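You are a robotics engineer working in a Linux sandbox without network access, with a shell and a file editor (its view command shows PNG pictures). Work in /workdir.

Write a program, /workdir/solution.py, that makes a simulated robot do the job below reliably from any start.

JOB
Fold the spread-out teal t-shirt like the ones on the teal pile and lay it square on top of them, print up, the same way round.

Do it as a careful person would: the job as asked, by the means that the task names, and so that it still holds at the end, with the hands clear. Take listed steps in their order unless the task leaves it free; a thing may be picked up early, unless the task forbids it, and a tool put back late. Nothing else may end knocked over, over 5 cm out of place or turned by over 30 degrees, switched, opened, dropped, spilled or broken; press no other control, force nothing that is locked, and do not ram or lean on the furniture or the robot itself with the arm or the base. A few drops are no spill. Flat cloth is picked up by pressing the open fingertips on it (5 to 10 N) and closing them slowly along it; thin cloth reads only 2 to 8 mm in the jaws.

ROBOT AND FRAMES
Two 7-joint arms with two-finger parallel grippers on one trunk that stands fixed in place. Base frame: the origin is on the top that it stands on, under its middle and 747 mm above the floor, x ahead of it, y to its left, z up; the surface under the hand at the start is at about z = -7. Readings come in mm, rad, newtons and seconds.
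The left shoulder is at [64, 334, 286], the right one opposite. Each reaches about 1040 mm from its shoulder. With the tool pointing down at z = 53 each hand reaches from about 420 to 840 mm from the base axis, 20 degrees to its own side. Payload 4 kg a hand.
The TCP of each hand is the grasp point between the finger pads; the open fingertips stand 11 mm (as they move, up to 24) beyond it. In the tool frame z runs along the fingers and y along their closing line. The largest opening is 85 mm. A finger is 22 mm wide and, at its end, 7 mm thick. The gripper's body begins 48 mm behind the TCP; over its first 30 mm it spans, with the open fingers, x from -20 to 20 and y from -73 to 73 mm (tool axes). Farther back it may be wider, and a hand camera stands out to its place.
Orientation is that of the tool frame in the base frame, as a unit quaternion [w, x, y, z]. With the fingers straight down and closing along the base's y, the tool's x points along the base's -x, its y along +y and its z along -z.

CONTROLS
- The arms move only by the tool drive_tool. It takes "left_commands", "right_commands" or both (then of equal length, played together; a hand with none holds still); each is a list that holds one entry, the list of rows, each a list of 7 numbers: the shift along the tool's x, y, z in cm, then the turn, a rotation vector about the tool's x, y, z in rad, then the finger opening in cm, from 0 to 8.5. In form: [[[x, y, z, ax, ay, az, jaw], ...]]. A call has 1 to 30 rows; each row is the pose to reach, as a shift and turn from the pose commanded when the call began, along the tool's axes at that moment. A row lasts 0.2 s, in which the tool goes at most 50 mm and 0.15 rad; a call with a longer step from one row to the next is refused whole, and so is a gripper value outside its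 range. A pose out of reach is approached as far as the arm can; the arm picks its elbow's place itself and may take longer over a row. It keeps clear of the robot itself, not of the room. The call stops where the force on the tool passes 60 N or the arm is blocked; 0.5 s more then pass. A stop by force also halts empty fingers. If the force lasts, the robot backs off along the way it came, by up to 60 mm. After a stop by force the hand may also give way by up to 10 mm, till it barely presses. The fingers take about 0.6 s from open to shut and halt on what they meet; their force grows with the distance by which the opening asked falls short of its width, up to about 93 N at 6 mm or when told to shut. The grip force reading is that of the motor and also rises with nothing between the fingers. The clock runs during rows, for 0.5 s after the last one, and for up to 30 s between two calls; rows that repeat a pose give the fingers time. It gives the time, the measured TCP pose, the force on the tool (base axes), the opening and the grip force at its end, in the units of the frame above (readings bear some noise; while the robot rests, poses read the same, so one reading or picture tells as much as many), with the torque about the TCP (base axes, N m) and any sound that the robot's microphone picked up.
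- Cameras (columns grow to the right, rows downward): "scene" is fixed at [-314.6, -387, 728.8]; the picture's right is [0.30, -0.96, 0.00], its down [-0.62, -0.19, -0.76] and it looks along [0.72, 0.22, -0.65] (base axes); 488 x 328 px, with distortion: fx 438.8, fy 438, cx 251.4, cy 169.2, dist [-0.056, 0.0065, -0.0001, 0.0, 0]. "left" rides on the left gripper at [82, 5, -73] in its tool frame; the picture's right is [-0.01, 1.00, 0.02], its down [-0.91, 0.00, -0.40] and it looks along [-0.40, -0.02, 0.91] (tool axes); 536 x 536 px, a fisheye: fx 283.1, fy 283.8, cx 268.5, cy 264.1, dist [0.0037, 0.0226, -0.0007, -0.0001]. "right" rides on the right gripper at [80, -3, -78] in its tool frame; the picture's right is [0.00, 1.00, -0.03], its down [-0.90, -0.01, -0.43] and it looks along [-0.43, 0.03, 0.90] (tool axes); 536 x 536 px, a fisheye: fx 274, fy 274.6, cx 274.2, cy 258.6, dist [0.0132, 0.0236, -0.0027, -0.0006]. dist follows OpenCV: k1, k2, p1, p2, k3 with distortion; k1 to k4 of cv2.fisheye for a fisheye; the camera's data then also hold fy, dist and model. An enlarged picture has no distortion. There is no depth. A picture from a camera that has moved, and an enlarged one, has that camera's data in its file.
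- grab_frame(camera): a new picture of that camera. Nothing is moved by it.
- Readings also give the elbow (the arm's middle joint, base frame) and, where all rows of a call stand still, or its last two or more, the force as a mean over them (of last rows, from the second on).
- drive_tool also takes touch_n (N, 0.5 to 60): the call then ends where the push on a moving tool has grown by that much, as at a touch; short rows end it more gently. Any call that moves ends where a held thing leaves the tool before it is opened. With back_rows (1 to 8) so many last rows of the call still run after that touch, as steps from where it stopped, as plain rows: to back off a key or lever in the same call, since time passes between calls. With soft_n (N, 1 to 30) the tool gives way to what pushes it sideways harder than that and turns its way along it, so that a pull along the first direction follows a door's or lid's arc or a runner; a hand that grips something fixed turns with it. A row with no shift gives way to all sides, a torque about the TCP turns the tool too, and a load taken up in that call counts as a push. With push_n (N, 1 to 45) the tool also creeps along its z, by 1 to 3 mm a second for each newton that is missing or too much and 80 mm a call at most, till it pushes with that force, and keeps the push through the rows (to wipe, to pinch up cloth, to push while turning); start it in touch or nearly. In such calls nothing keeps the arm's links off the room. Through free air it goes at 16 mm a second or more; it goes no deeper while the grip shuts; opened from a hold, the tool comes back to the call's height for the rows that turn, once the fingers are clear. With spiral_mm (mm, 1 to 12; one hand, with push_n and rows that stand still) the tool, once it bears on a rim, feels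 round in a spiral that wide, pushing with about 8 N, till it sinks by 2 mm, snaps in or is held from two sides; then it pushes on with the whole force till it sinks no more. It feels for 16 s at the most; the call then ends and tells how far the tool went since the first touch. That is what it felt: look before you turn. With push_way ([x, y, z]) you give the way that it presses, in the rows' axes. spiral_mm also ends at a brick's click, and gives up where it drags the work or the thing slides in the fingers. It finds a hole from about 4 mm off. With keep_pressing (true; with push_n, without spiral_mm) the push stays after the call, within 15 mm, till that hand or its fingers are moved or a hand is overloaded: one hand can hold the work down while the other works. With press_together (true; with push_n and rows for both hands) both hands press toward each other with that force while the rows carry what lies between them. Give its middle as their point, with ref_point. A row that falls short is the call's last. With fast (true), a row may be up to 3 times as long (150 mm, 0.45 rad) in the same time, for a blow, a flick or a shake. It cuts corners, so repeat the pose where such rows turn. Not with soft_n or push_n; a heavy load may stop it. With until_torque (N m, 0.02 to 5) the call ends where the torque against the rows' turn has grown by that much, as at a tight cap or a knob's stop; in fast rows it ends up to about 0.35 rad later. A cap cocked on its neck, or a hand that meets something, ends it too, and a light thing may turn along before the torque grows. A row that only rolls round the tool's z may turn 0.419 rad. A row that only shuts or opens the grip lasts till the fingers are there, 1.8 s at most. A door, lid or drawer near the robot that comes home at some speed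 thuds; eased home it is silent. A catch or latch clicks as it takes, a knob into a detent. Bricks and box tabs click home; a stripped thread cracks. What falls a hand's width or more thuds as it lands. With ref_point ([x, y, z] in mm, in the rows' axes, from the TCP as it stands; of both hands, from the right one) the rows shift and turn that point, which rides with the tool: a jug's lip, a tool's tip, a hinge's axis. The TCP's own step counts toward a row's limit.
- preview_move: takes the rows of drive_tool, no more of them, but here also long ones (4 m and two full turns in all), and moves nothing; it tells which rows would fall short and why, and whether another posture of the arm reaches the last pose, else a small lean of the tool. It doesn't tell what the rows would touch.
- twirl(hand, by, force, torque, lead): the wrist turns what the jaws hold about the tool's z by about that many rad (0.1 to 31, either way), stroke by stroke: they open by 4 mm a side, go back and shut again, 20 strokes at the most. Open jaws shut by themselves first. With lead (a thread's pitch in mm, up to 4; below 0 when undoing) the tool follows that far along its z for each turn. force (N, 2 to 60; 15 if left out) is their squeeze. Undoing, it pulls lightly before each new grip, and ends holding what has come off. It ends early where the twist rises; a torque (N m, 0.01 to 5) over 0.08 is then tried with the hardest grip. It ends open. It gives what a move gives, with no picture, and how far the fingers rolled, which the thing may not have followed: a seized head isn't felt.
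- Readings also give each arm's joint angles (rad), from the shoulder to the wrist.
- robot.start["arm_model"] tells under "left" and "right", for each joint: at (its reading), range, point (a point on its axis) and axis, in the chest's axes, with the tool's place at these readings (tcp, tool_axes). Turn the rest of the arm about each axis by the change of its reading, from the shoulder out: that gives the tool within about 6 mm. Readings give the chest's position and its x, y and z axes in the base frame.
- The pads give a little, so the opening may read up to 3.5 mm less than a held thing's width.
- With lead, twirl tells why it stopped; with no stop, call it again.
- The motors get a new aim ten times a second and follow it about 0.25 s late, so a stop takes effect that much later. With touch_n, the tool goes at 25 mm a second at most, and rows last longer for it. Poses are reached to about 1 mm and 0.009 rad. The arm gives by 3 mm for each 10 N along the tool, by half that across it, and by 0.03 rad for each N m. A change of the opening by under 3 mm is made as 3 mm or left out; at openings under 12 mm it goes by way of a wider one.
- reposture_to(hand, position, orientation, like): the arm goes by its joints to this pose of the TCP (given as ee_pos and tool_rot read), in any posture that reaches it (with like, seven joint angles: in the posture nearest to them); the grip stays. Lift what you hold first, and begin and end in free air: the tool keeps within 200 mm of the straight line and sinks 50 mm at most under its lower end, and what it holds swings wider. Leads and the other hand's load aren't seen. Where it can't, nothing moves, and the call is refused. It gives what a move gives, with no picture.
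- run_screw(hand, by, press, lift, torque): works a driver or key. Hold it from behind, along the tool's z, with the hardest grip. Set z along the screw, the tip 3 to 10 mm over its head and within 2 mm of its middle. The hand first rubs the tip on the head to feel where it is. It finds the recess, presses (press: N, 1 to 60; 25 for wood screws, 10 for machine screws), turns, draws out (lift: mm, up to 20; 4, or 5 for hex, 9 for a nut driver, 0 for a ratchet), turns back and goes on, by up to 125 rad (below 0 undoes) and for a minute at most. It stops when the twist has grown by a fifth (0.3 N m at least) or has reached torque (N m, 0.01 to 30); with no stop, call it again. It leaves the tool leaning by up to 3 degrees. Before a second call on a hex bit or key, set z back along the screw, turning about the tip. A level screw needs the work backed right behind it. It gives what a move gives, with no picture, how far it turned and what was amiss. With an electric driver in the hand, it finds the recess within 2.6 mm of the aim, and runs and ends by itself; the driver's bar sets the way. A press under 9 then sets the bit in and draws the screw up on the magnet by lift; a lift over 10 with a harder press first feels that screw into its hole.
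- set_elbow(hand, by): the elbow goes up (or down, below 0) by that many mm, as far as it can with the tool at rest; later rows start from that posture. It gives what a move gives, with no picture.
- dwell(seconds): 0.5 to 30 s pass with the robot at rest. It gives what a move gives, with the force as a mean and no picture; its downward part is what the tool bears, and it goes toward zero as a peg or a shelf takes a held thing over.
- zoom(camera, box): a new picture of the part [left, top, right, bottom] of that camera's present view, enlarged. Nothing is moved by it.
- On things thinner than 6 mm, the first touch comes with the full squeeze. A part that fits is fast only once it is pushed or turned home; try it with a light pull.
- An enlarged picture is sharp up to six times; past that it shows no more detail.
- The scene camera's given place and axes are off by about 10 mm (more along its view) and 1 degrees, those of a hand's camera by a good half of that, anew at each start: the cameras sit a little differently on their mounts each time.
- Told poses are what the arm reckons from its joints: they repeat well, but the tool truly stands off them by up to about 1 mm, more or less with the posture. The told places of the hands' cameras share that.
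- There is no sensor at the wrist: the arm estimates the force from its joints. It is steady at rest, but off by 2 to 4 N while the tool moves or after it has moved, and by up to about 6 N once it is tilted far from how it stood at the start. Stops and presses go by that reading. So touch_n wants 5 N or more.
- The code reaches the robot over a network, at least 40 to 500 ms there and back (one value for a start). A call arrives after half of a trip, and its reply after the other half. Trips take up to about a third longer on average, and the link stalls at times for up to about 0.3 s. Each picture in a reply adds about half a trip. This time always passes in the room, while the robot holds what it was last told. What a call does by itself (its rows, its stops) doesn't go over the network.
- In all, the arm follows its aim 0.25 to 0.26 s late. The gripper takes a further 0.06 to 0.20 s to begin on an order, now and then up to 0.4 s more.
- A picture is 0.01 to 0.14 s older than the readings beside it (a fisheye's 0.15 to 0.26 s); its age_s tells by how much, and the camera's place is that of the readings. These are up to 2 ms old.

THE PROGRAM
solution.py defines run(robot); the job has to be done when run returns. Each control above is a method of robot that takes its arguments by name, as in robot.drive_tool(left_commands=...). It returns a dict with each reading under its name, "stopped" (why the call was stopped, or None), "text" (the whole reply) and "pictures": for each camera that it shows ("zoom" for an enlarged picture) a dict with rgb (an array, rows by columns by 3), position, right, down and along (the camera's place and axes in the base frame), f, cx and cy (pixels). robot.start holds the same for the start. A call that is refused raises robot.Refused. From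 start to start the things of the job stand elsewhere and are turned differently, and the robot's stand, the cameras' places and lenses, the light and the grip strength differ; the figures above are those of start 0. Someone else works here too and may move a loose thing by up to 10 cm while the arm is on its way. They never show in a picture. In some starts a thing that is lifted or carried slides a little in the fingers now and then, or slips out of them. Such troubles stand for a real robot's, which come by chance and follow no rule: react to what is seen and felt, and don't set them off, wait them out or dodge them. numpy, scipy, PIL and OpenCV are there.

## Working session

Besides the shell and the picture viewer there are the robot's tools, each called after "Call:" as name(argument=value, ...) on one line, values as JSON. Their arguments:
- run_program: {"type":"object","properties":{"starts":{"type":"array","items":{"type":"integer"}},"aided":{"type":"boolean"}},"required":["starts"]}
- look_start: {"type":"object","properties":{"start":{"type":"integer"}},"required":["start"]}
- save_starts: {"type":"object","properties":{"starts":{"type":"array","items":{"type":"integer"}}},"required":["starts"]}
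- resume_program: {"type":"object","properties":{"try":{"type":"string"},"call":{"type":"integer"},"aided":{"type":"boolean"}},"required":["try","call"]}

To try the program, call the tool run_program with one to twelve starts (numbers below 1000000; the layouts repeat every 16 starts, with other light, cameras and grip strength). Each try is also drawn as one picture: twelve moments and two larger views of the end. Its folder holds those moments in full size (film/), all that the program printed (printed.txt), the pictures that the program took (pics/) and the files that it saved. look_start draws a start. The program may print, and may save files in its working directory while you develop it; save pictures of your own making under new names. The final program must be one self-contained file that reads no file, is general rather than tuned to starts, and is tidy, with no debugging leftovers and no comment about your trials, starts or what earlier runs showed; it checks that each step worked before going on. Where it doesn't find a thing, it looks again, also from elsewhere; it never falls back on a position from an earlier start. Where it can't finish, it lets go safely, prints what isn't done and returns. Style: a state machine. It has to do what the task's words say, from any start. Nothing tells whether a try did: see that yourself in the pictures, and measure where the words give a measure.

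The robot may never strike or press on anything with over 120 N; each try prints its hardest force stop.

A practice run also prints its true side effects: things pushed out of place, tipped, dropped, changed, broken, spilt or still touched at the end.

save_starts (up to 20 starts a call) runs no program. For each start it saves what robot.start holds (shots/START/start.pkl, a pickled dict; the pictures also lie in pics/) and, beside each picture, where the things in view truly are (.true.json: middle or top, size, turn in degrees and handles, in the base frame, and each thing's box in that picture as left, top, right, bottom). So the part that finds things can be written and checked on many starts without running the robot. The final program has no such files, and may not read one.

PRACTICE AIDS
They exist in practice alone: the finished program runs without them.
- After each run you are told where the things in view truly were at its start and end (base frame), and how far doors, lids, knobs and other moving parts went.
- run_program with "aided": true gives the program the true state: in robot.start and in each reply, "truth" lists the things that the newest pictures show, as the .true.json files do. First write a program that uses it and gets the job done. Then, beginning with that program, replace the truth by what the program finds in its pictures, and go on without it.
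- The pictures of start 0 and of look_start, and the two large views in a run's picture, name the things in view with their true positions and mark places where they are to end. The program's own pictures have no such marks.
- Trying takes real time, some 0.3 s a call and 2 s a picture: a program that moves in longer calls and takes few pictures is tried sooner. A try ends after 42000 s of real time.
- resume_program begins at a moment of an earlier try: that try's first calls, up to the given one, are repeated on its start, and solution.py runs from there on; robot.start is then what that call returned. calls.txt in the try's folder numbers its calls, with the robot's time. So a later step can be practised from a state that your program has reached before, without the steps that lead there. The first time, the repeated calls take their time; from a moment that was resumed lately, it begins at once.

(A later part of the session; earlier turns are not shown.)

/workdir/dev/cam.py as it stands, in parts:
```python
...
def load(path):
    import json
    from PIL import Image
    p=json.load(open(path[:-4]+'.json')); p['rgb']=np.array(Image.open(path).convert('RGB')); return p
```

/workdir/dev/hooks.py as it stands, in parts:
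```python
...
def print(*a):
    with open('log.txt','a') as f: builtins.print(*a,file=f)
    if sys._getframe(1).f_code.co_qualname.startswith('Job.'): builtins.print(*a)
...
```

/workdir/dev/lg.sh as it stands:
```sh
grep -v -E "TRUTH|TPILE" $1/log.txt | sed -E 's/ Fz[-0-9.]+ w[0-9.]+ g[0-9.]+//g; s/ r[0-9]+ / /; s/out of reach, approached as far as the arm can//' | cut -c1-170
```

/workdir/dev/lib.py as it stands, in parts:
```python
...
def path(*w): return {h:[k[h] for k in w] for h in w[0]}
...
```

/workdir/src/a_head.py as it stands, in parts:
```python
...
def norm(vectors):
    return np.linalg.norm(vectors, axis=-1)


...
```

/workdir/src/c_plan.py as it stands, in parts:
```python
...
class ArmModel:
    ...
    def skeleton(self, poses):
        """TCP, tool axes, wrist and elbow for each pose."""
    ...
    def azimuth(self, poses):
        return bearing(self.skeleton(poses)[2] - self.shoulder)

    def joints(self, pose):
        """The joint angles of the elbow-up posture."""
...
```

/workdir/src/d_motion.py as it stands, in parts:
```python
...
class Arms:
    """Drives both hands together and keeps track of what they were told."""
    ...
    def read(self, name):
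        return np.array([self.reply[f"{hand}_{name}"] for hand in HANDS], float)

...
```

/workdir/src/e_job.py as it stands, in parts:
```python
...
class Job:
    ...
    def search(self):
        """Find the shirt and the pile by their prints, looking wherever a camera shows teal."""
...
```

View /workdir/pics/m.png

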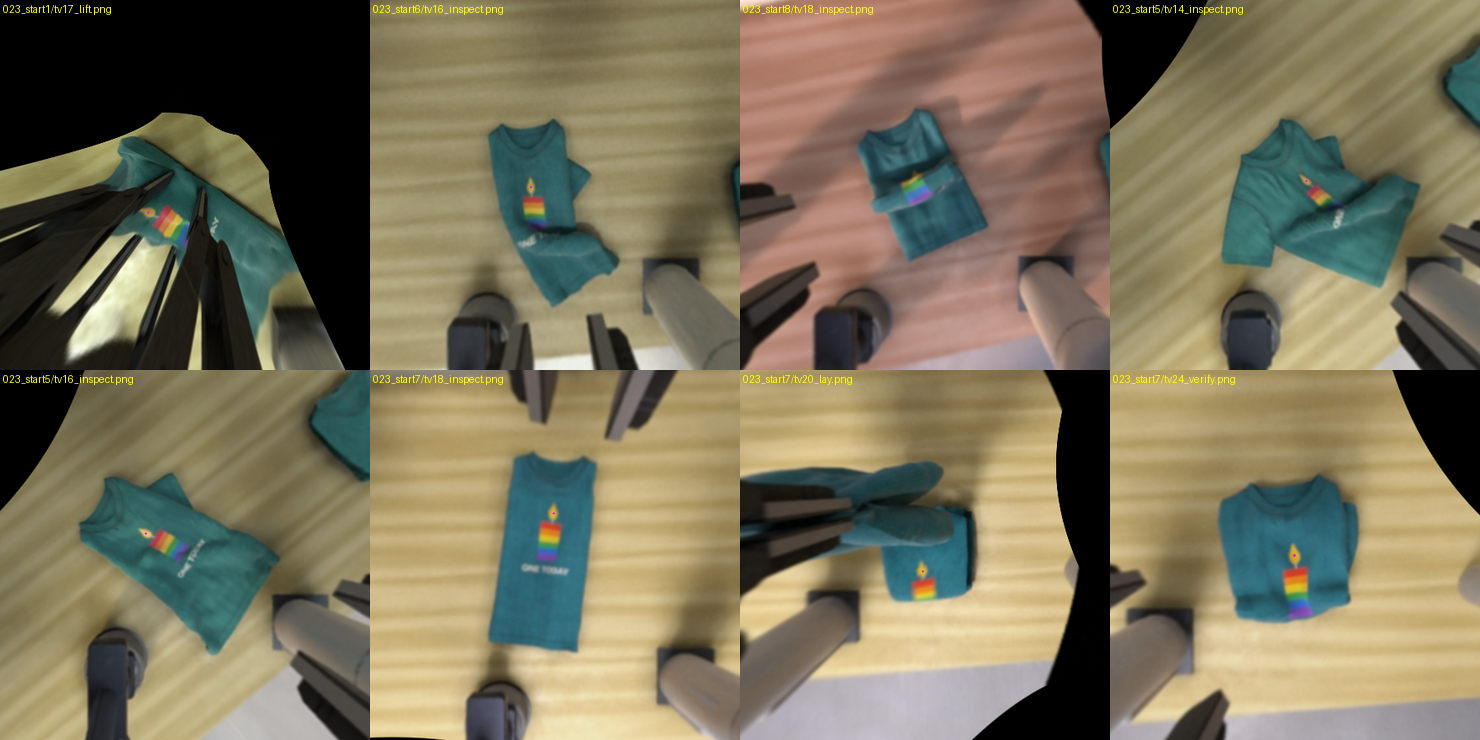

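```bash
cd /workdir && for d in runs/02[12]_start*; do awk -v d=${d#runs/} '/^== /{s=$2} /^PREVIEW/&&!/every row/{gsub(/hand would fall short: /,""); print d,s,substr($0,9,110)}' $d/log.txt; done; grep -n "== lift" runs/023_start3/log.txt | head -1; sed -n 45,62p runs/023_start3/calls.txt | cut -c1-100
```

```text
021_start36 lift left row 16 (row 16: the arm would meet the robot's body; short by 9.0 mm and 0.0 rad; no clear posture reache
021_start36 lift left row 16 (row 16: the arm would meet the robot's body; short by 10.0 mm and 0.0 rad; no clear posture reach
021_start36 lift left row 16 (row 16: the arm would meet the robot's body; short by 11.0 mm and 0.0 rad; no clear posture reach
021_start36 lift left row 13, 16 (row 13: the arm would meet the other arm; short by 30.0 mm and 0.035 rad; no clear posture re
021_start37 lift left row 9 (row 9: the arm would meet the other arm; short by 16.0 mm and 0.035 rad; no clear posture reaches 
022_start50 lift left row 11, 12, 13, 14, 17 (row 11: the arm would meet the other arm; short by 14.0 mm and 0.017 rad; another
022_start50 lift left row 14, 17 (row 14: the arm would meet the other arm; short by 24.0 mm and 0.017 rad; another posture of 
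022_start50 lift left row 11 (row 11: the arm would meet the other arm; short by 11.0 mm and 0.017 rad; another posture of the 
022_start52 lift left row 16 (row 16: the arm would meet the robot's body; short by 3.0 mm and 0.0 rad; no clear posture reache
022_start52 lift left row 16, 17 (row 16: the arm would meet the robot's body; short by 6.0 mm and 0.0 rad; no clear posture re
022_start52 lift left row 11, 12, 13, 16 (row 11: the arm would meet the other arm; short by 24.0 mm and 0.052 rad; no clear po
022_start52 lift left row 13 (row 13: the arm would meet the other arm; short by 23.0 mm and 0.035 rad; no clear posture reache
022_start58 lift right row 13, 14, 15, 16, 17 (row 13: joint 4 at its end (1 is at the shoulder); short by 50.0 mm and 0.716 ra
137:== lift after call 85
45 111.8 s set_elbow
46 112.9 s dwell
47 113.1 s grab_frame
48 117.5 s drive_tool
49 120.7 s set_elbow
50 121.8 s dwell
51 122.0 s grab_frame
52 130.2 s drive_tool
53 132.2 s drive_tool
54 133.7 s set_elbow
55 135.0 s set_elbow
56 136.7 s set_elbow
57 136.9 s preview_move
58 138.4 s drive_tool
59 140.5 s drive_tool
60 142.5 s drive_tool
61 144.6 s drive_tool
62 144.8 s grab_frame
```

```bash
cd /workdir && sed -n '137,146p' runs/023_start3/log.txt | cut -c1-420; sed -n '/== measure_pile/,/== lift/p' runs/023_start3/log.txt | grep -E "set_elbow" | cut -c1-200 | head -8; grep -E "^(CAL|PILE|SHIRT)" runs/023_start3/log.txt | head -5; sed -n 108,135p runs/023_start3/calls.txt | tr '\n' ';'
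```

```text
== lift after call 85
PLAN 1.5 2 [[252.14, 17.59, -5.46, -1.35, -0.25, 0.0], [275.27, -84.12, -5.46, -1.35, 0.19, 0.0]] [[-0.26, 0.0], [0.2, 0.0]]
#86 follow<_f t198.9 r428 [251,23,106] Fz0.4 w53.6 g0.1 q[0.6,0.4,-0.4,2.3,0.2,0.3,0.2] | [277,-90,105] Fz-0.2 w54.3 g0.1 q[-1.8,-0.5,-2.2,2.3,-0.9,0.8,-1.0]
#87 raise_elbows<travel t201.4 r430 [251,23,106] Fz0.5 w53.6 g0.0 q[0.6,0.4,-0.4,2.3,0.2,0.3,0.2] | [276,-90,105] Fz1.3 w54.3 g0.1 q[-2.4,-0.3,-3.0,2.3,-0.5,0.5,-1.5]
   !! right hand out of reach, approached as far as the arm can: row 1
PREVIEW left hand would fall short: row 9 (row 9: the arm would meet the other arm; short by 49.0 mm and 0.035 rad; another posture of the arm reaches the last pose)
right hand would fall short: row 9, 10, 11, 12, 13, 14, 15, 16, 17 (row 9: the arm would meet the other arm; short by 52.0 mm and 0.017 rad; another posture of the arm reaches the last pose)
PLAN 1.6 1 [[252.14, 17.59, -5.46, -1.35, -0.3, 0.0], [275.27, -84.12, -5.46, -1.35, 0.15, 0.0]] [[-0.29, 0.18], [0.14, 0.0]]
#89 follow<_f t205.9 r434 [251,24,106] Fz-0.5 w53.6 g0.0 q[0.6,0.4,-0.4,2.3,0.1,0.2,0.3] | [277,-89,106] Fz1.1 w54.3 g0.0 q[-2.1,-0.4,-2.6,2.3,-0.6,0.6,-1.3]
#90 raise_elbows<approach t207.4 r435 [251,25,106] Fz-0.4 w53.6 g0.0 q[0.6,0.4,-0.4,2.3,0.1,0.2,0.3] | [277,-89,106] Fz0.3 w54.3 g0.0 q[-2.4,-0.3,-2.9,2.3,-0.5,0.5,-1.5]
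CAL [6.075 4.687 2.137 0.001 0.003 0.01 ] 1.5380901648473715 [0.978 0.976]
PILE [ 263.065 -436.718] 11.35651930588534 [172.545 161.215] Frame(origin=array([-25.356,   7.303]), heading=np.float64(0.01689043971303833)) 35.31883006693463
SHIRT [  97.746 -102.931] 12.596152734952435 -0.8391609573220948 351.4033389447536
SHIRT [ 83.338 -45.138] 13.01585291755646 1.3387267575867603 350.9658992746684
SHIRT [ 83.579 -67.037] 12.091029192800116 6.031051949347217 354.37592186302027
108 243.7 s set_elbow;109 243.8 s preview_move;110 248.2 s drive_tool;111 249.7 s set_elbow;112 249.8 s preview_move;113 256.6 s drive_tool;114 258.5 s drive_tool;115 260.1 s set_elbow;116 260.2 s preview_move;117 262.5 s drive_tool;118 266.8 s drive_tool;119 268.0 s dwell;120 268.1 s grab_frame;121 276.6 s drive_tool;122 278.4 s drive_tool;123 280.6 s set_elbow;124 283.0 s set_elbow;125 283.2 s preview_move;126 287.5 s drive_tool;127 289.0 s set_elbow;128 289.2 s preview_move;129 293.7 s drive_tool;130 295.2 s set_elbow;131 295.5 s preview_move;132 299.9 s drive_tool;133 301.4 s set_elbow;134 301.6 s preview_move;135 306.0 s drive_tool;
```

```bash
cd /workdir && sed -n '1,137p' runs/023_start3/log.txt | grep -E "^(#|==|   !!|PREV)" | sed -E 's/ t[0-9.]+ r[0-9]+//; s/ Fz[-0-9.]+ w[0-9.]+ g[0-9.]+//g' | cut -c1-170 | head -70; echo; for d in runs/02[0-3]_start*; do echo ${d#runs/} $(sed -n '/== lift/,$p' $d/log.txt | grep -m1 "press<" | grep -o "q\[[^]]*\]" | tail -1); done | awk -F'[][,]' '{if ($4>1.2||$4<-1.2) print}'
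```

```text
== search after call 0
#4 follow<_f [360,51,241] q[0.4,0.4,-0.4,1.7,0.1,1.2,2.3] | [336,-229,306] q[1.3,1.2,2.5,1.9,-0.8,2.1,-3.1]
   !! right hand out of reach, approached as far as the arm can: row 12 (row 12: joint 6, 7 at its end (1 is at the shoulder); short by 5.0 mm and 0.017 rad)
#5 raise_elbows<travel [361,51,242] q[0.4,0.4,-0.4,1.7,0.1,1.2,2.3] | [336,-229,306] q[1.3,1.2,2.5,1.9,-0.8,2.1,-3.1]
   !! left hand out of reach, approached as far as the arm can: row 1
#6 raise_elbows<travel [361,51,242] q[0.4,0.4,-0.4,1.7,0.1,1.2,2.3] | [336,-229,306] q[1.3,1.2,2.5,1.9,-0.8,2.1,-3.1]
   !! right hand out of reach, approached as far as the arm can: row 1
#7 follow<_f [361,57,244] q[0.4,0.4,-0.4,1.7,0.1,1.2,2.2] | [335,-229,306] q[1.3,1.2,2.5,1.9,-0.8,2.1,-3.1]
   !! right hand out of reach, approached as far as the arm can: row 1 (row 1: joint 6, 7 at its end (1 is at the shoulder); short by 7.0 mm and 0.035 rad)
#8 raise_elbows<travel [361,57,244] q[0.4,0.4,-0.4,1.7,0.1,1.2,2.2] | [335,-229,306] q[1.3,1.2,2.5,1.9,-0.8,2.1,-3.1]
   !! left hand out of reach, approached as far as the arm can: row 1
#9 raise_elbows<travel [361,57,244] q[0.4,0.4,-0.4,1.7,0.1,1.2,2.2] | [335,-229,306] q[1.3,1.2,2.5,1.9,-0.8,2.1,-3.1]
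   !! right hand out of reach, approached as far as the arm can: row 1
#10 reposture<travel [210,176,393] q[-0.3,0.8,-2.4,1.8,0.6,1.9,0.6] | [335,-229,306] q[1.3,1.2,2.5,1.9,-0.8,2.1,-3.1]
#11 reposture<travel [210,176,393] q[-0.3,0.8,-2.4,1.8,0.6,1.9,0.6] | [350,-36,393] q[0.1,0.4,-1.1,1.3,-2.8,-1.7,0.7]
#12 follow<_f [210,176,363] q[-0.4,0.8,-2.3,1.9,0.6,1.8,0.7] | [349,-36,363] q[0.1,0.4,-1.1,1.4,-2.8,-1.6,0.7]
#13 raise_elbows<travel [210,176,363] q[-1.9,0.2,-2.7,1.9,0.1,1.5,1.7] | [349,-36,363] q[0.1,0.4,-1.1,1.4,-2.8,-1.6,0.7]
   !! left hand out of reach, approached as far as the arm can: row 1
#14 raise_elbows<travel [210,176,363] q[-1.9,0.2,-2.7,1.9,0.1,1.5,1.7] | [349,-36,363] q[0.3,0.3,-0.7,1.4,-2.9,-1.5,0.8]
   !! right hand out of reach, approached as far as the arm can: row 1
#17 follow<_f [210,176,363] q[-1.9,0.2,-2.7,1.9,0.1,1.5,1.7] | [266,-434,364] q[-2.0,0.5,-2.2,1.8,-2.7,-1.6,1.8]
#18 raise_elbows<travel [210,176,363] q[-1.9,0.2,-2.7,1.9,0.1,1.5,1.7] | [266,-433,364] q[-2.7,0.3,-2.4,1.8,-3.0,-1.5,2.2]
   !! right hand out of reach, approached as far as the arm can: row 1
== calibrate after call 20
#21 follow<_f [209,176,363] q[-1.8,0.2,-2.7,1.9,0.1,1.5,1.7] | [292,-38,363] q[0.0,0.4,-1.3,1.5,-2.8,-1.6,1.4]
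#22 raise_elbows<travel [209,176,363] q[-1.8,0.2,-2.7,1.9,0.1,1.5,1.7] | [293,-39,363] q[0.2,0.2,-0.9,1.5,-3.0,-1.5,1.6]
   !! right hand out of reach, approached as far as the arm can: row 1
#25 follow<_f [209,176,363] q[-1.8,0.2,-2.7,1.9,0.1,1.5,1.7] | [189,-161,364] q[-1.0,0.4,-2.3,1.9,-2.9,-1.6,1.3]
#26 raise_elbows<travel [209,176,363] q[-1.8,0.2,-2.7,1.9,0.1,1.5,1.7] | [189,-161,364] q[-1.5,0.3,-2.5,1.9,-3.0,-1.5,1.6]
   !! right hand out of reach, approached as far as the arm can: row 1
#29 follow<_f [209,176,363] q[-1.8,0.2,-2.7,1.9,0.1,1.5,1.7] | [259,-123,333] q[0.0,1.1,-2.3,1.8,-2.3,-2.0,3.1]
   !! right hand out of reach, approached as far as the arm can: row 18 (row 18: joint 6, 7 at its end (1 is at the shoulder); short by 3.0 mm and 0.052 rad)
#30 raise_elbows<travel [209,176,363] q[-1.8,0.2,-2.7,1.9,0.1,1.5,1.7] | [259,-123,333] q[0.0,1.1,-2.3,1.8,-2.3,-2.0,3.1]
   !! right hand out of reach, approached as far as the arm can: row 1
== measure_pile after call 32
#33 follow<_f [209,176,363] q[-1.8,0.2,-2.7,1.9,0.1,1.5,1.7] | [262,-129,331] q[-0.0,1.1,-2.3,1.8,-2.3,-2.1,3.1]
   !! right hand out of reach, approached as far as the arm can: row 1 (row 1: joint 6, 7 at its end (1 is at the shoulder); short by 8.0 mm and 0.0 rad)
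#34 raise_elbows<travel [209,176,363] q[-1.8,0.2,-2.7,1.9,0.1,1.5,1.7] | [262,-129,331] q[-0.0,1.1,-2.3,1.8,-2.3,-2.1,3.1]
   !! left hand out of reach, approached as far as the arm can: row 1
#35 raise_elbows<travel [209,176,363] q[-1.8,0.2,-2.7,1.9,0.1,1.5,1.7] | [262,-129,331] q[-0.0,1.1,-2.3,1.8,-2.3,-2.1,3.1]
   !! right hand out of reach, approached as far as the arm can: row 1
#36 follow<_f [209,176,363] q[-1.8,0.2,-2.7,1.9,0.1,1.5,1.7] | [263,-135,328] q[-0.0,1.1,-2.3,1.8,-2.3,-2.1,3.1]
   !! right hand out of reach, approached as far as the arm can: row 1 (row 1: joint 6, 7 at its end (1 is at the shoulder); short by 8.0 mm and 0.0 rad)
#37 raise_elbows<travel [209,176,363] q[-1.8,0.2,-2.7,1.9,0.1,1.5,1.7] | [263,-134,328] q[-0.0,1.1,-2.3,1.8,-2.3,-2.1,3.1]
   !! left hand out of reach, approached as far as the arm can: row 1
#38 raise_elbows<travel [209,176,363] q[-1.8,0.2,-2.7,1.9,0.1,1.5,1.7] | [263,-134,328] q[-0.0,1.1,-2.3,1.8,-2.3,-2.1,3.1]
   !! right hand out of reach, approached as far as the arm can: row 1
#39 reposture<travel [209,176,363] q[-1.8,0.2,-2.7,1.9,0.1,1.5,1.7] | [300,-344,305] q[-2.0,-0.8,-0.9,2.0,-0.6,1.7,-2.9]
#40 follow<_f [210,176,363] q[-1.8,0.3,-2.7,1.9,0.1,1.5,1.7] | [300,-346,274] q[-2.1,-0.8,-0.9,2.1,-0.6,1.6,-2.8]
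#41 raise_elbows<travel [210,176,363] q[-1.8,0.3,-2.7,1.9,0.1,1.5,1.7] | [300,-345,275] q[-1.9,-0.7,-1.0,2.1,-0.6,1.5,-3.0]
   !! right hand out of reach, approached as far as the arm can: row 1
#44 follow<_f [210,176,364] q[-1.8,0.3,-2.7,1.9,0.1,1.5,1.7] | [306,-414,275] q[-1.9,-0.2,-1.2,2.0,-0.2,1.2,-1.9]
#45 raise_elbows<travel [210,176,363] q[-1.8,0.3,-2.7,1.9,0.1,1.5,1.7] | [306,-414,275] q[-1.8,-0.2,-1.2,2.0,-0.2,1.2,-1.9]
   !! right hand out of reach, approached as far as the arm can: row 1
== inspect after call 47
#48 follow<_f [210,176,363] q[-1.8,0.3,-2.7,1.9,0.1,1.5,1.7] | [279,-56,365] q[-1.3,-0.3,-1.8,1.6,-0.3,1.5,-1.7]
#49 raise_elbows<travel [210,176,363] q[-1.8,0.3,-2.7,1.9,0.1,1.5,1.7] | [279,-57,365] q[-2.1,-0.1,-2.9,1.6,-0.0,1.5,-2.0]
   !! right hand out of reach, approached as far as the arm can: row 1
== fold_side after call 51
#52 follow<_f [374,72,149] q[-2.0,-0.5,-2.4,1.9,-0.4,0.9,-0.5] | [238,-146,245] q[-2.0,0.0,-2.7,2.1,0.0,1.1,-1.1]
#53 follow<_f [379,29,113] q[-2.0,-0.6,-2.4,1.8,-0.5,0.9,-0.5] | [106,-32,113] q[-1.4,-0.4,-2.6,2.2,-0.3,0.6,-0.8]
#54 raise_elbows<travel [379,30,113] q[-2.2,-0.6,-2.7,1.8,-0.3,0.8,-0.6] | [106,-32,113] q[-1.4,-0.3,-2.6,2.2,-0.3,0.6,-0.8]
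   !! left hand out of reach, approached as far as the arm can: row 1
#55 raise_elbows<approach [379,30,113] q[-2.3,-0.5,-3.0,1.8,-0.1,0.8,-0.8] | [106,-32,113] q[-1.4,-0.3,-2.6,2.2,-0.3,0.6,-0.8]
   !! left hand out of reach, approached as far as the arm can: row 1
#56 raise_elbows<approach [379,30,113] q[-2.3,-0.5,-3.0,1.8,-0.1,0.8,-0.8] | [106,-32,113] q[-1.7,-0.3,-3.0,2.2,-0.1,0.6,-1.0]
   !! right hand out of reach, approached as far as the arm can: row 1
PREVIEW every row is in reach
#58 follow<_f [379,30,45] q[-2.2,-0.7,-2.8,1.9,-0.3,0.6,-0.6] | [106,-32,45] q[-1.7,-0.5,-3.0,2.3,-0.3,0.3,-0.8]
#59 press<take_hold [379,30,27] q[-2.2,-0.7,-2.8,1.9,-0.4,0.6,-0.6] | [106,-32,31] q[-1.7,-0.6,-3.0,2.3,-0.3,0.3,-0.8]

023_start3
023_start6
```

```bash
cd /workdir && cat src/[a-e]_*.py > /tmp/sol.py && python3 - <<'E'
import pickle,sys,numpy as np
sys.path.insert(0,'/tmp'); import sol
np.set_printoptions(precision=1,suppress=True,linewidth=200)
class R: pass
for n in range(32):
    s=pickle.load(open(f'shots/{n}/start.pkl','rb')); r=R(); r.start=s; a=sol.Arms(r)
    print(n,*[f"{a.poses[k][:3].round().astype(int)} h{a.poses[k][3]:.1f} q{a.read('joint angles')[k]} sw{sol.norm(a.planner.arms[k].skeleton(a.poses[k])[3][0]-a.read('elbow')[k]):.0f} |" for k in (0,1)])
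print(np.array(s['arm_model']['left']['range']).T)
E
sed -n 4,6p runs/023_start3/calls.txt; for d in runs/0[12]*_start{3,19,35,51}; do echo $d; grep -m2 "^#" $d/log.txt | sed -E 's/ t[0-9.]+ r[0-9]+//; s/ Fz[-0-9.]+ w[0-9.]+ g[0-9.]+//g'; done 2>/dev/null;  grep -l reposture runs/0{1[789],2}*/log.txt
```

```text
0 [374 -36 237] h-3.1 q[ 0.7  0.5 -0.2  1.4  0.1  1.3  2.2] sw30 | [ 445 -510  245] h-3.1 q[ 0.1  0.4  0.7  1.6 -0.2  1.2 -2.4] sw68 |
1 [538 -73 278] h-3.1 q[ 0.7  0.8  0.   0.6 -0.   1.7  2.5] sw3 | [ 468 -589  244] h-3.1 q[-0.3  0.5  0.4  1.4 -0.2  1.3 -2.4] sw46 |
2 [376 -11 241] h-3.1 q[ 0.7  0.4 -0.2  1.5  0.1  1.3  2.2] sw31 | [ 441 -615  238] h-3.1 q[-0.5  0.4  0.3  1.5 -0.1  1.3 -2.4] sw27 |
3 [456  62 240] h-3.1 q[ 0.3  0.5 -0.4  1.4  0.2  1.3  2.4] sw52 | [ 515 -367  229] h-3.1 q[ 0.6  0.6  1.2  1.6 -0.6  1.4 -2.5] sw156 |
4 [542 -42 296] h-3.1 q[ 0.7  0.8  0.   0.6 -0.   1.7  2.5] sw4 | [ 431 -632  223] h-3.1 q[-0.5  0.5  0.2  1.5 -0.1  1.2 -2.4] sw22 |
5 [537 -84 296] h-3.1 q[ 0.7  0.9  0.   0.4 -0.   1.8  2.4] sw4 | [ 373 -442  300] h-3.1 q[ 1.   0.3  1.6  1.8 -0.3  1.4 -2.4] sw106 |
6 [543 -11 295] h-3.1 q[ 0.6  0.7 -0.2  0.8  0.1  1.7  2.5] sw23 | [ 476 -582  228] h-3.1 q[-0.3  0.5  0.4  1.4 -0.2  1.3 -2.4] sw49 |
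7 [375 -33 313] h-3.1 q[ 0.9  0.4  0.1  1.3 -0.1  1.5  2.3] sw8 | [ 416 -555  244] h-3.1 q[-0.2  0.3  0.5  1.6 -0.2  1.2 -2.4] sw44 |
8 [374 -36 239] h-3.1 q[ 0.8  0.5 -0.1  1.4  0.   1.3  2.2] sw18 | [ 416 -498  300] h-3.1 q[ 0.2  0.3  0.9  1.6 -0.2  1.4 -2.5] sw63 |
9 [375 -25 248] h-3.1 q[ 0.9  0.4  0.1  1.4 -0.   1.3  2.3] sw1 | [ 468 -589  220] h-3.1 q[-0.3  0.5  0.4  1.5 -0.2  1.2 -2.4] sw45 |
10 [446 485 249] h3.1 q[ 0.3  0.4  0.9  1.7 -0.3  1.3 -2.4] sw93 | [371  62 223] h3.1 q[ 0.9  0.5  0.   1.4 -0.   1.2  2.3] sw1 |
11 [442 126 250] h-3.1 q[ 0.   0.4 -0.7  1.6  0.3  1.3  2.4] sw79 | [ 463 -284  245] h3.1 q[-0.7  0.7 -1.5  1.6  0.7  1.5  2.3] sw230 |
12 [543 -12 279] h-3.1 q[ 0.5  0.7 -0.3  0.8  0.2  1.6  2.4] sw39 | [ 422 -623  260] h-3.1 q[-0.5  0.4  0.2  1.4 -0.1  1.3 -2.4] sw20 |
13 [543  24 279] h-3.1 q[ 0.4  0.7 -0.3  0.9  0.2  1.6  2.5] sw44 | [ 467 -418  241] h-3.1 q[ 0.6  0.5  1.1  1.7 -0.4  1.3 -2.5] sw128 |
14 [376 -12 254] h-3.1 q[ 0.8  0.4 -0.1  1.5  0.   1.3  2.3] sw12 | [ 446 -581  233] h-3.1 q[-0.3  0.4  0.4  1.5 -0.2  1.2 -2.4] sw39 |
15 [453 -80 316] h-3.1 q[ 0.8  0.6  0.   0.8 -0.   1.7  2.3] sw5 | [ 414 -481  270] h-3.1 q[ 0.3  0.3  0.9  1.7 -0.2  1.3 -2.5] sw63 |
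16 [372 -56 232] h-3.1 q[ 0.8  0.5 -0.1  1.4  0.1  1.3  2.2] sw24 | [ 408 -601  281] h-3.1 q[-0.5  0.3  0.3  1.5 -0.1  1.3 -2.4] sw22 |
17 [453 -77 310] h-3.1 q[ 0.8  0.6  0.1  0.9 -0.   1.6  2.4] sw0 | [ 365 -510  311] h-3.1 q[-0.   0.1  0.6  1.7 -0.1  1.4 -2.5] sw19 |
18 [451 -90 240] h-3.1 q[ 0.8  0.7  0.   1.  -0.   1.4  2.3] sw1 | [ 442 -601  221] h-3.1 q[-0.4  0.4  0.4  1.5 -0.2  1.2 -2.4] sw36 |
19 [542  38 274] h-3.1 q[ 0.4  0.7 -0.3  1.   0.2  1.5  2.5] sw47 | [ 428 -336  269] h3.1 q[-1.   0.7 -1.7  1.7  0.7  1.5  2.4] sw256 |
20 [454 -75 318] h-3.1 q[ 0.8  0.6  0.   0.8 -0.   1.7  2.3] sw6 | [ 383 -537  294] h-3.1 q[-0.2  0.2  0.5  1.6 -0.1  1.3 -2.5] sw26 |
21 [375 -35 303] h-3.1 q[ 1.   0.4  0.2  1.3 -0.1  1.5  2.3] sw13 | [ 442 -632  296] h-3.1 q[-0.4  0.4  0.4  1.3 -0.2  1.5 -2.3] sw35 |
22 [374 -38 236] h-3.1 q[ 0.7  0.5 -0.2  1.4  0.1  1.3  2.2] sw30 | [ 399 -536  293] h-3.1 q[-0.1  0.2  0.5  1.6 -0.1  1.4 -2.5] sw33 |
23 [453 -78 315] h-3.1 q[ 0.8  0.6  0.   0.8 -0.   1.7  2.3] sw6 | [ 390 -494  285] h-3.1 q[ 0.2  0.2  0.8  1.7 -0.1  1.3 -2.5] sw45 |
24 [543 -26 276] h-3.1 q[0.6 0.7 0.  0.8 0.  1.6 2.5] sw7 | [ 375 -475  309] h-3.1 q[ 0.   0.1  0.5  1.7 -0.   1.4 -2.7] sw11 |
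25 [376 -22 241] h-3.1 q[ 0.6  0.5 -0.4  1.4  0.2  1.3  2.1] sw55 | [ 402 -437  308] h-3.1 q[ 0.8  0.4  1.6  1.7 -0.4  1.5 -2.3] sw148 |
26 [511 552 217] h3.1 q[-0.1  0.6  0.6  1.4 -0.3  1.3 -2.4] sw78 | [374  44 265] h3.1 q[ 0.9  0.4  0.   1.3 -0.   1.4  2.3] sw1 |
27 [441 128 230] h-3.1 q[ 0.   0.4 -0.6  1.6  0.3  1.2  2.4] sw80 | [ 522 -356  269] h-3.1 q[ 0.6  0.6  1.1  1.5 -0.5  1.5 -2.6] sw142 |
28 [452 -81 289] h-3.1 q[ 0.8  0.6  0.   0.9 -0.   1.6  2.4] sw1 | [ 409 -631  246] h-3.1 q[-0.6  0.4  0.1  1.5 -0.1  1.3 -2.4] sw10 |
29 [542 -36 258] h-3.1 q[ 0.6  0.8  0.   0.8 -0.   1.6  2.5] sw6 | [ 487 -574  229] h-3.1 q[-0.2  0.5  0.5  1.4 -0.2  1.3 -2.4] sw57 |
30 [538 -75 288] h-3.1 q[ 0.8  0.9  0.2  0.5 -0.2  1.8  2.5] sw11 | [ 438 -484  252] h-3.1 q[ 0.2  0.3  0.8  1.7 -0.2  1.3 -2.5] sw71 |
31 [373 -46 298] h-3.1 q[ 1.   0.4  0.1  1.3 -0.1  1.5  2.3] sw10 | [ 452 -511  253] h-3.1 q[ 0.1  0.4  0.7  1.6 -0.2  1.3 -2.5] sw69 |
[[-3.1 -2.2 -3.1  0.  -3.1 -2.  -3.1]
 [ 3.1  2.2  3.1  2.5  3.1  2.   3.1]]
4 4.2 s drive_tool
5 5.2 s set_elbow
6 6.1 s set_elbow
runs/013_start3
runs/014_start3
#1 follow<travel [244,160,324] q[0.4,-0.1,-0.3,1.9,-0.1,1.3,2.0] | [244,-245,330] q[2.0,0.4,2.4,2.0,-0.4,1.6,-1.5]
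#2 follow<travel [210,175,363] q[0.4,-0.2,-0.3,1.9,-0.1,1.5,1.9] | [342,-7,363] q[1.7,0.5,1.4,1.4,-0.5,1.7,-1.6]
runs/015_start3
#1 follow<travel [244,160,324] q[0.4,-0.1,-0.3,1.9,-0.1,1.3,2.0] | [244,-245,330] q[2.0,0.4,2.4,2.0,-0.4,1.6,-1.5]
#2 follow<travel [210,176,363] q[0.4,-0.2,-0.3,1.9,-0.1,1.5,1.9] | [342,-7,362] q[1.7,0.5,1.4,1.4,-0.5,1.7,-1.6]
runs/023_start3
#4 follow<_f [360,51,241] q[0.4,0.4,-0.4,1.7,0.1,1.2,2.3] | [336,-229,306] q[1.3,1.2,2.5,1.9,-0.8,2.1,-3.1]
#5 raise_elbows<travel [361,51,242] q[0.4,0.4,-0.4,1.7,0.1,1.2,2.3] | [336,-229,306] q[1.3,1.2,2.5,1.9,-0.8,2.1,-3.1]
runs/017_start19
#1 follow<travel [210,176,362] q[0.3,-0.2,-0.3,1.9,-0.1,1.5,2.0] | [333,-77,363] q[-0.2,0.4,-1.4,1.5,0.4,1.6,1.7]
#2 raise_elbows<travel [210,176,362] q[0.3,-0.2,-0.3,1.9,-0.1,1.5,2.0] | [333,-77,363] q[0.4,0.2,-0.4,1.5,0.1,1.5,2.1]
runs/021_start35
#4 follow<travel [209,176,363] q[0.3,-0.2,-0.3,1.9,-0.1,1.5,2.0] | [278,-68,363] q[-0.2,0.3,-1.4,1.6,0.3,1.5,1.8]
#5 raise_elbows<travel [210,176,363] q[0.3,-0.2,-0.3,1.9,-0.1,1.5,2.0] | [278,-68,363] q[-0.2,0.2,-1.3,1.6,0.2,1.5,1.9]
runs/022_start51
#4 follow<travel [210,176,363] q[0.2,-0.3,-0.4,1.9,-0.1,1.5,2.0] | [332,-49,362] q[-0.0,0.5,-1.3,1.4,0.5,1.6,1.7]
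#5 raise_elbows<travel [210,175,364] q[0.2,-0.3,-0.4,1.9,-0.1,1.5,2.0] | [332,-49,363] q[0.5,0.2,-0.4,1.5,0.1,1.5,2.0]
runs/017_start21/log.txt
runs/021_start37/log.txt
runs/022_start58/log.txt
runs/023_start3/log.txt
```

```bash
cd /workdir && cat dev/fake.py | head -60; cat > /tmp/r.py <<'E'
import pickle,sys,numpy as np
sys.path.insert(0,'/tmp'); import sol
np.set_printoptions(precision=2,suppress=True,linewidth=200)
class Stop(BaseException): pass
class R:
    Refused=KeyError
    def grab_frame(s,camera): return s.start
for n in map(int,sys.argv[1:]):
    r=R(); r.start=pickle.load(open(f'shots/{n}/start.pkl','rb')); j=sol.Job(r)
    print([a.joints(p) for a,p in zip(j.planner.arms,j.arms.poses)])
    def f(wp,**k):
        for p in [j.arms.poses]+list(wp[1::2]): print(p[0],p[1],'roll',(p[1,3]-j.planner.arms[1].azimuth(p[1])))
        raise Stop
    j.arms.follow=f
    try: j.search()
    except Stop: pass
E
python3 /tmp/r.py 3; for d in runs/021_start37 runs/017_start21 runs/022_start58; do echo $d; grep -B7 -m1 reposture $d/log.txt | grep -v "can: row 1$" | sed -E 's/ t[0-9.]+ r[0-9]+//; s/ Fz[-0-9.]+ w[0-9.]+ g[0-9.]+//g' | cut -c1-200;  grep -A1 reposture $d/log.txt | sed -E 's/ t[0-9.]+ r[0-9]+//; s/ Fz[-0-9.]+ w[0-9.]+ g[0-9.]+//g' | cut -c1-200; done
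```

```text
"""offline dry run of the motion plans of all layouts"""
import sys;sys.path.insert(0,'dev')
import io,contextlib
with contextlib.redirect_stdout(io.StringIO()): from v1 import things
import pickle,time,glob
exec(''.join(open(f).read() for f in sorted(glob.glob('src/[a-e]_*.py'))))
np.set_printoptions(precision=2,suppress=True,linewidth=220)
names=['near','far','roll','bend','own','mast','fence','astray','low']; names=['L'+n for n in names]+['R'+n for n in names]+['arms']
def rep(Pl,p,gap):
    s=Pl.strain(p,gap); return ' '.join(f"{names[i]}@{s[:,i].argmax()}:{s[:,i].max():.0f}" for i in range(len(names)) if s[:,i].max()>2.5)

class R:
    Refused=KeyError
    def dwell(s,**k): return s.start
class Stop(Exception): pass
real=print
def print(*a): 
    if a[0]=='PLAN': real('  plan',a[1][:2] if len(a[1])>2 else np.array(a[1]),a[3],end=' ')
def travel(self,goal,jaws=None):
    goal=np.array(goal)
    for arm, pose in zip(self.planner.arms, goal):
        outward = arm.azimuth(pose)[0]; pose[3] = outward + wrap(pose[3] - outward)
    t=time.time(); r=self.planner.route(self.poses,goal); real(f'[{len(self.spaced(r,46,.145))} {time.time()-t:.1f}s {rep(self.planner,r,15)}]',end=''); self.poses=goal
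Arms.travel=travel; Arms.raise_elbows=lambda *a:0; Arms.can_follow=lambda *a:True; Job.snap=lambda *a:None
def th(self,path):
    real(f'{time.process_time():.0f}s path:',rep(self.planner,path,10),'lean',path[1,:,4],path[len(path)//2,:,4:].ravel(),path[-2,:,4:].ravel(),end=' '); self.arms.poses=path[-1]; F.origin=F.origin+(path[-2]-path[1])[0,:2]*(len(path)<10); raise Stop
Job.take_hold=th
for s in map(int,sys.argv[1:]):
    T=things(s); sh=[t for t in T if t['name']=='teal t-shirt'][0]; pl=sorted([t for t in T if t['name'].startswith('folded')],key=lambda t:-t['centre'][2])[0]
    c=np.array(sh['own_corners'])[:,:2]; O=(c[0]+c[1])/2; a=bearing(np.array(sh['neck'][:2])-O); F=Frame(O,a)
    PF=Frame(np.array(pl['centre'][:2]),np.radians(pl['yaw']+90))
    r=R(); r.start=pickle.load(open(f'shots/{s}/start.pkl','rb')); J=Job(r); J.table=0.; J.scale=np.array([.977,.977])
    J.pile=Pile(PF,np.array([173,160.]),None,None,34.);  J.fence_in(F.to_base(SHIRT*.977)); J.fence_in(PF.to_base([(i*125,j*115) for i in (1,-1) for j in (1,-1)])); J.shirt_at=F.to_base([190,0])
    class S: pass
    S.frame=F; S.hem=0; S.collar=351; S.stations=Shirt.STATIONS; S.reach=lambda k:np.full(16,135. if J.open_sides else 70.); S.scale=J.scale; J.shirt=S
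    real('\nstart',s,end=' '); 
    try:
      J.look(F.to_base([180,0]),340); J.look(PF.origin,250); J.look(F.to_base([180,0]),340); real()
      for J.open_sides,f in (([1,-1],J.fold_side),([1 if s==10 else -1],J.fold_side),([],J.lift)):
        try: J.fence_in(F.to_base(SHIRT*[.98,.8])); f()
        except Stop: J.look(*((F.to_base([180,0]),340) if J.open_sides else (PF.origin,250))); real()
    except Trouble as e: real('TROUBLE',e)
[array([ 0.59,  0.44, -0.  ,  1.44,  0.  ,  1.26, -2.55]), array([-0.08,  0.4 ,  0.  ,  1.54, -0.  ,  1.2 ,  3.06])]
[456.    62.3  239.5   -3.14   0.    -0.  ] [ 515.   -367.    228.7    -3.14    0.     -0.  ] roll [-3.06]
[423.24  55.75 232.61  -3.13  -0.02   0.  ] [ 460.61 -304.69  247.27   -3.5     0.05    0.  ] roll [-3.58]
[390.93  51.86 225.72  -3.11  -0.05   0.  ] [ 398.9  -258.71  265.84   -3.85    0.1     0.  ] roll [-4.14]
[359.25  50.55 218.84  -3.1   -0.07   0.  ] [ 333.41 -229.71  284.42   -4.21    0.15    0.  ] roll [-4.73]
[319.47  89.06 258.72  -2.78  -0.06  -0.01] [ 292.08 -240.41  290.51   -3.18    0.1     0.11] roll [-3.45]
[279.47 127.35 298.61  -2.46  -0.05  -0.03] [ 251.2  -252.46  296.6    -2.16    0.05    0.22] roll [-2.25]
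[239.27 165.41 338.5   -2.14  -0.03  -0.04] [ 210.81 -265.86  302.69   -1.13    0.      0.33] roll [-1.55]
[229.25 168.54 339.    -2.29  -0.02  -0.03] [ 272.61 -204.79  315.13   -1.2     0.      0.22] roll [-1.69]
[219.42 172.   339.5   -2.45  -0.01  -0.01] [ 319.92 -127.31  327.56   -1.26    0.      0.11] roll [-1.89]
[209.79 175.77 340.    -2.6    0.     0.  ] [349.6  -36.29 340.    -1.33   0.     0.  ] roll [-2.12]
runs/021_start37
#92 follow<travel [296,-239,62] q[1.8,1.0,0.7,2.1,-3.0,0.6,2.4] | [392,-399,333] q[0.2,0.1,0.5,1.7,-0.0,1.4,-0.7]
   !! left hand out of reach, approached as far as the arm can: row 4 (row 4: the arm would meet the robot's body; short by 3.0 mm and 0.017 rad)
#93 raise_elbows<travel [296,-239,62] q[1.8,1.0,0.7,2.1,-3.0,0.6,2.4] | [392,-399,333] q[0.2,0.1,0.5,1.7,-0.0,1.4,-0.7]
#94 raise_elbows<travel [296,-239,62] q[1.8,1.0,0.7,2.1,-3.0,0.6,2.4] | [392,-399,333] q[0.2,0.1,0.5,1.7,-0.0,1.4,-0.7]
#95 reposture<travel [291,-270,74] q[1.8,0.9,0.5,2.0,-0.5,-0.5,-0.3] | [392,-399,333] q[0.2,0.1,0.5,1.7,-0.0,1.4,-0.7]
#95 reposture<travel [291,-270,74] q[1.8,0.9,0.5,2.0,-0.5,-0.5,-0.3] | [392,-399,333] q[0.2,0.1,0.5,1.7,-0.0,1.4,-0.7]
#96 follow<travel [291,-271,44] q[1.7,1.0,0.5,2.0,-0.5,-0.5,-0.3] | [393,-398,336] q[0.2,0.1,0.4,1.7,-0.0,1.4,-0.7]
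runs/017_start21
   !! left hand out of reach, approached as far as the arm can: row 5 (row 5: the arm would meet the robot's body; short by 17.0 mm and 0.052 rad)
#75 raise_elbows<travel [297,-236,60] q[1.8,1.0,0.7,2.1,-3.0,0.6,2.4] | [394,-402,333] q[0.1,0.1,0.3,1.7,-0.0,1.4,-0.7]
#76 follow<travel [297,-238,59] q[1.8,1.0,0.7,2.1,-3.0,0.6,2.4] | [394,-402,333] q[0.1,0.1,0.3,1.7,-0.0,1.4,-0.7]
   !! left hand out of reach, approached as far as the arm can: row 4 (row 4: the arm would meet the robot's body; short by 5.0 mm and 0.017 rad)
#77 raise_elbows<travel [297,-238,59] q[1.8,1.0,0.7,2.1,-3.0,0.6,2.4] | [394,-402,333] q[0.1,0.1,0.3,1.7,-0.0,1.4,-0.7]
#78 reposture<travel [293,-266,74] q[1.7,0.9,0.4,2.0,-0.5,-0.5,-0.2] | [394,-402,333] q[0.1,0.1,0.3,1.7,-0.0,1.4,-0.7]
#78 reposture<travel [293,-266,74] q[1.7,0.9,0.4,2.0,-0.5,-0.5,-0.2] | [394,-402,333] q[0.1,0.1,0.3,1.7,-0.0,1.4,-0.7]
#79 follow<travel [293,-265,44] q[1.7,1.0,0.4,2.0,-0.4,-0.6,-0.3] | [394,-402,336] q[0.1,0.1,0.3,1.7,-0.0,1.4,-0.7]
runs/022_start58
#96 follow<travel [241,275,353] q[-0.9,0.8,-2.4,2.0,0.5,1.8,1.5] | [185,-169,321] q[1.4,-0.2,0.3,2.0,0.1,1.4,2.3]
#97 follow<travel [178,80,84] q[-0.8,1.5,-1.0,2.5,0.8,0.1,1.1] | [148,-149,330] q[1.4,-0.2,0.2,2.0,0.0,1.5,2.3]
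   !! left hand out of reach, approached as far as the arm can: row 21 (row 21: joint 4 at its end (1 is at the shoulder); short by 18.0 mm and 0.087 rad)
#98 raise_elbows<travel [178,80,84] q[-0.7,1.4,-0.9,2.5,-0.4,0.1,2.3] | [148,-149,329] q[1.4,-0.2,0.2,2.0,0.0,1.5,2.3]
#99 raise_elbows<travel [178,80,84] q[-0.7,1.4,-0.9,2.5,-0.4,0.1,2.3] | [148,-149,329] q[1.4,-0.2,0.2,2.0,0.0,1.5,2.3]
# 100 reposture_to REFUSED it found no way there; nothing moved
# 100 reposture_to REFUSED it found no way there; nothing moved
side view failed it found no way there; nothing moved
```

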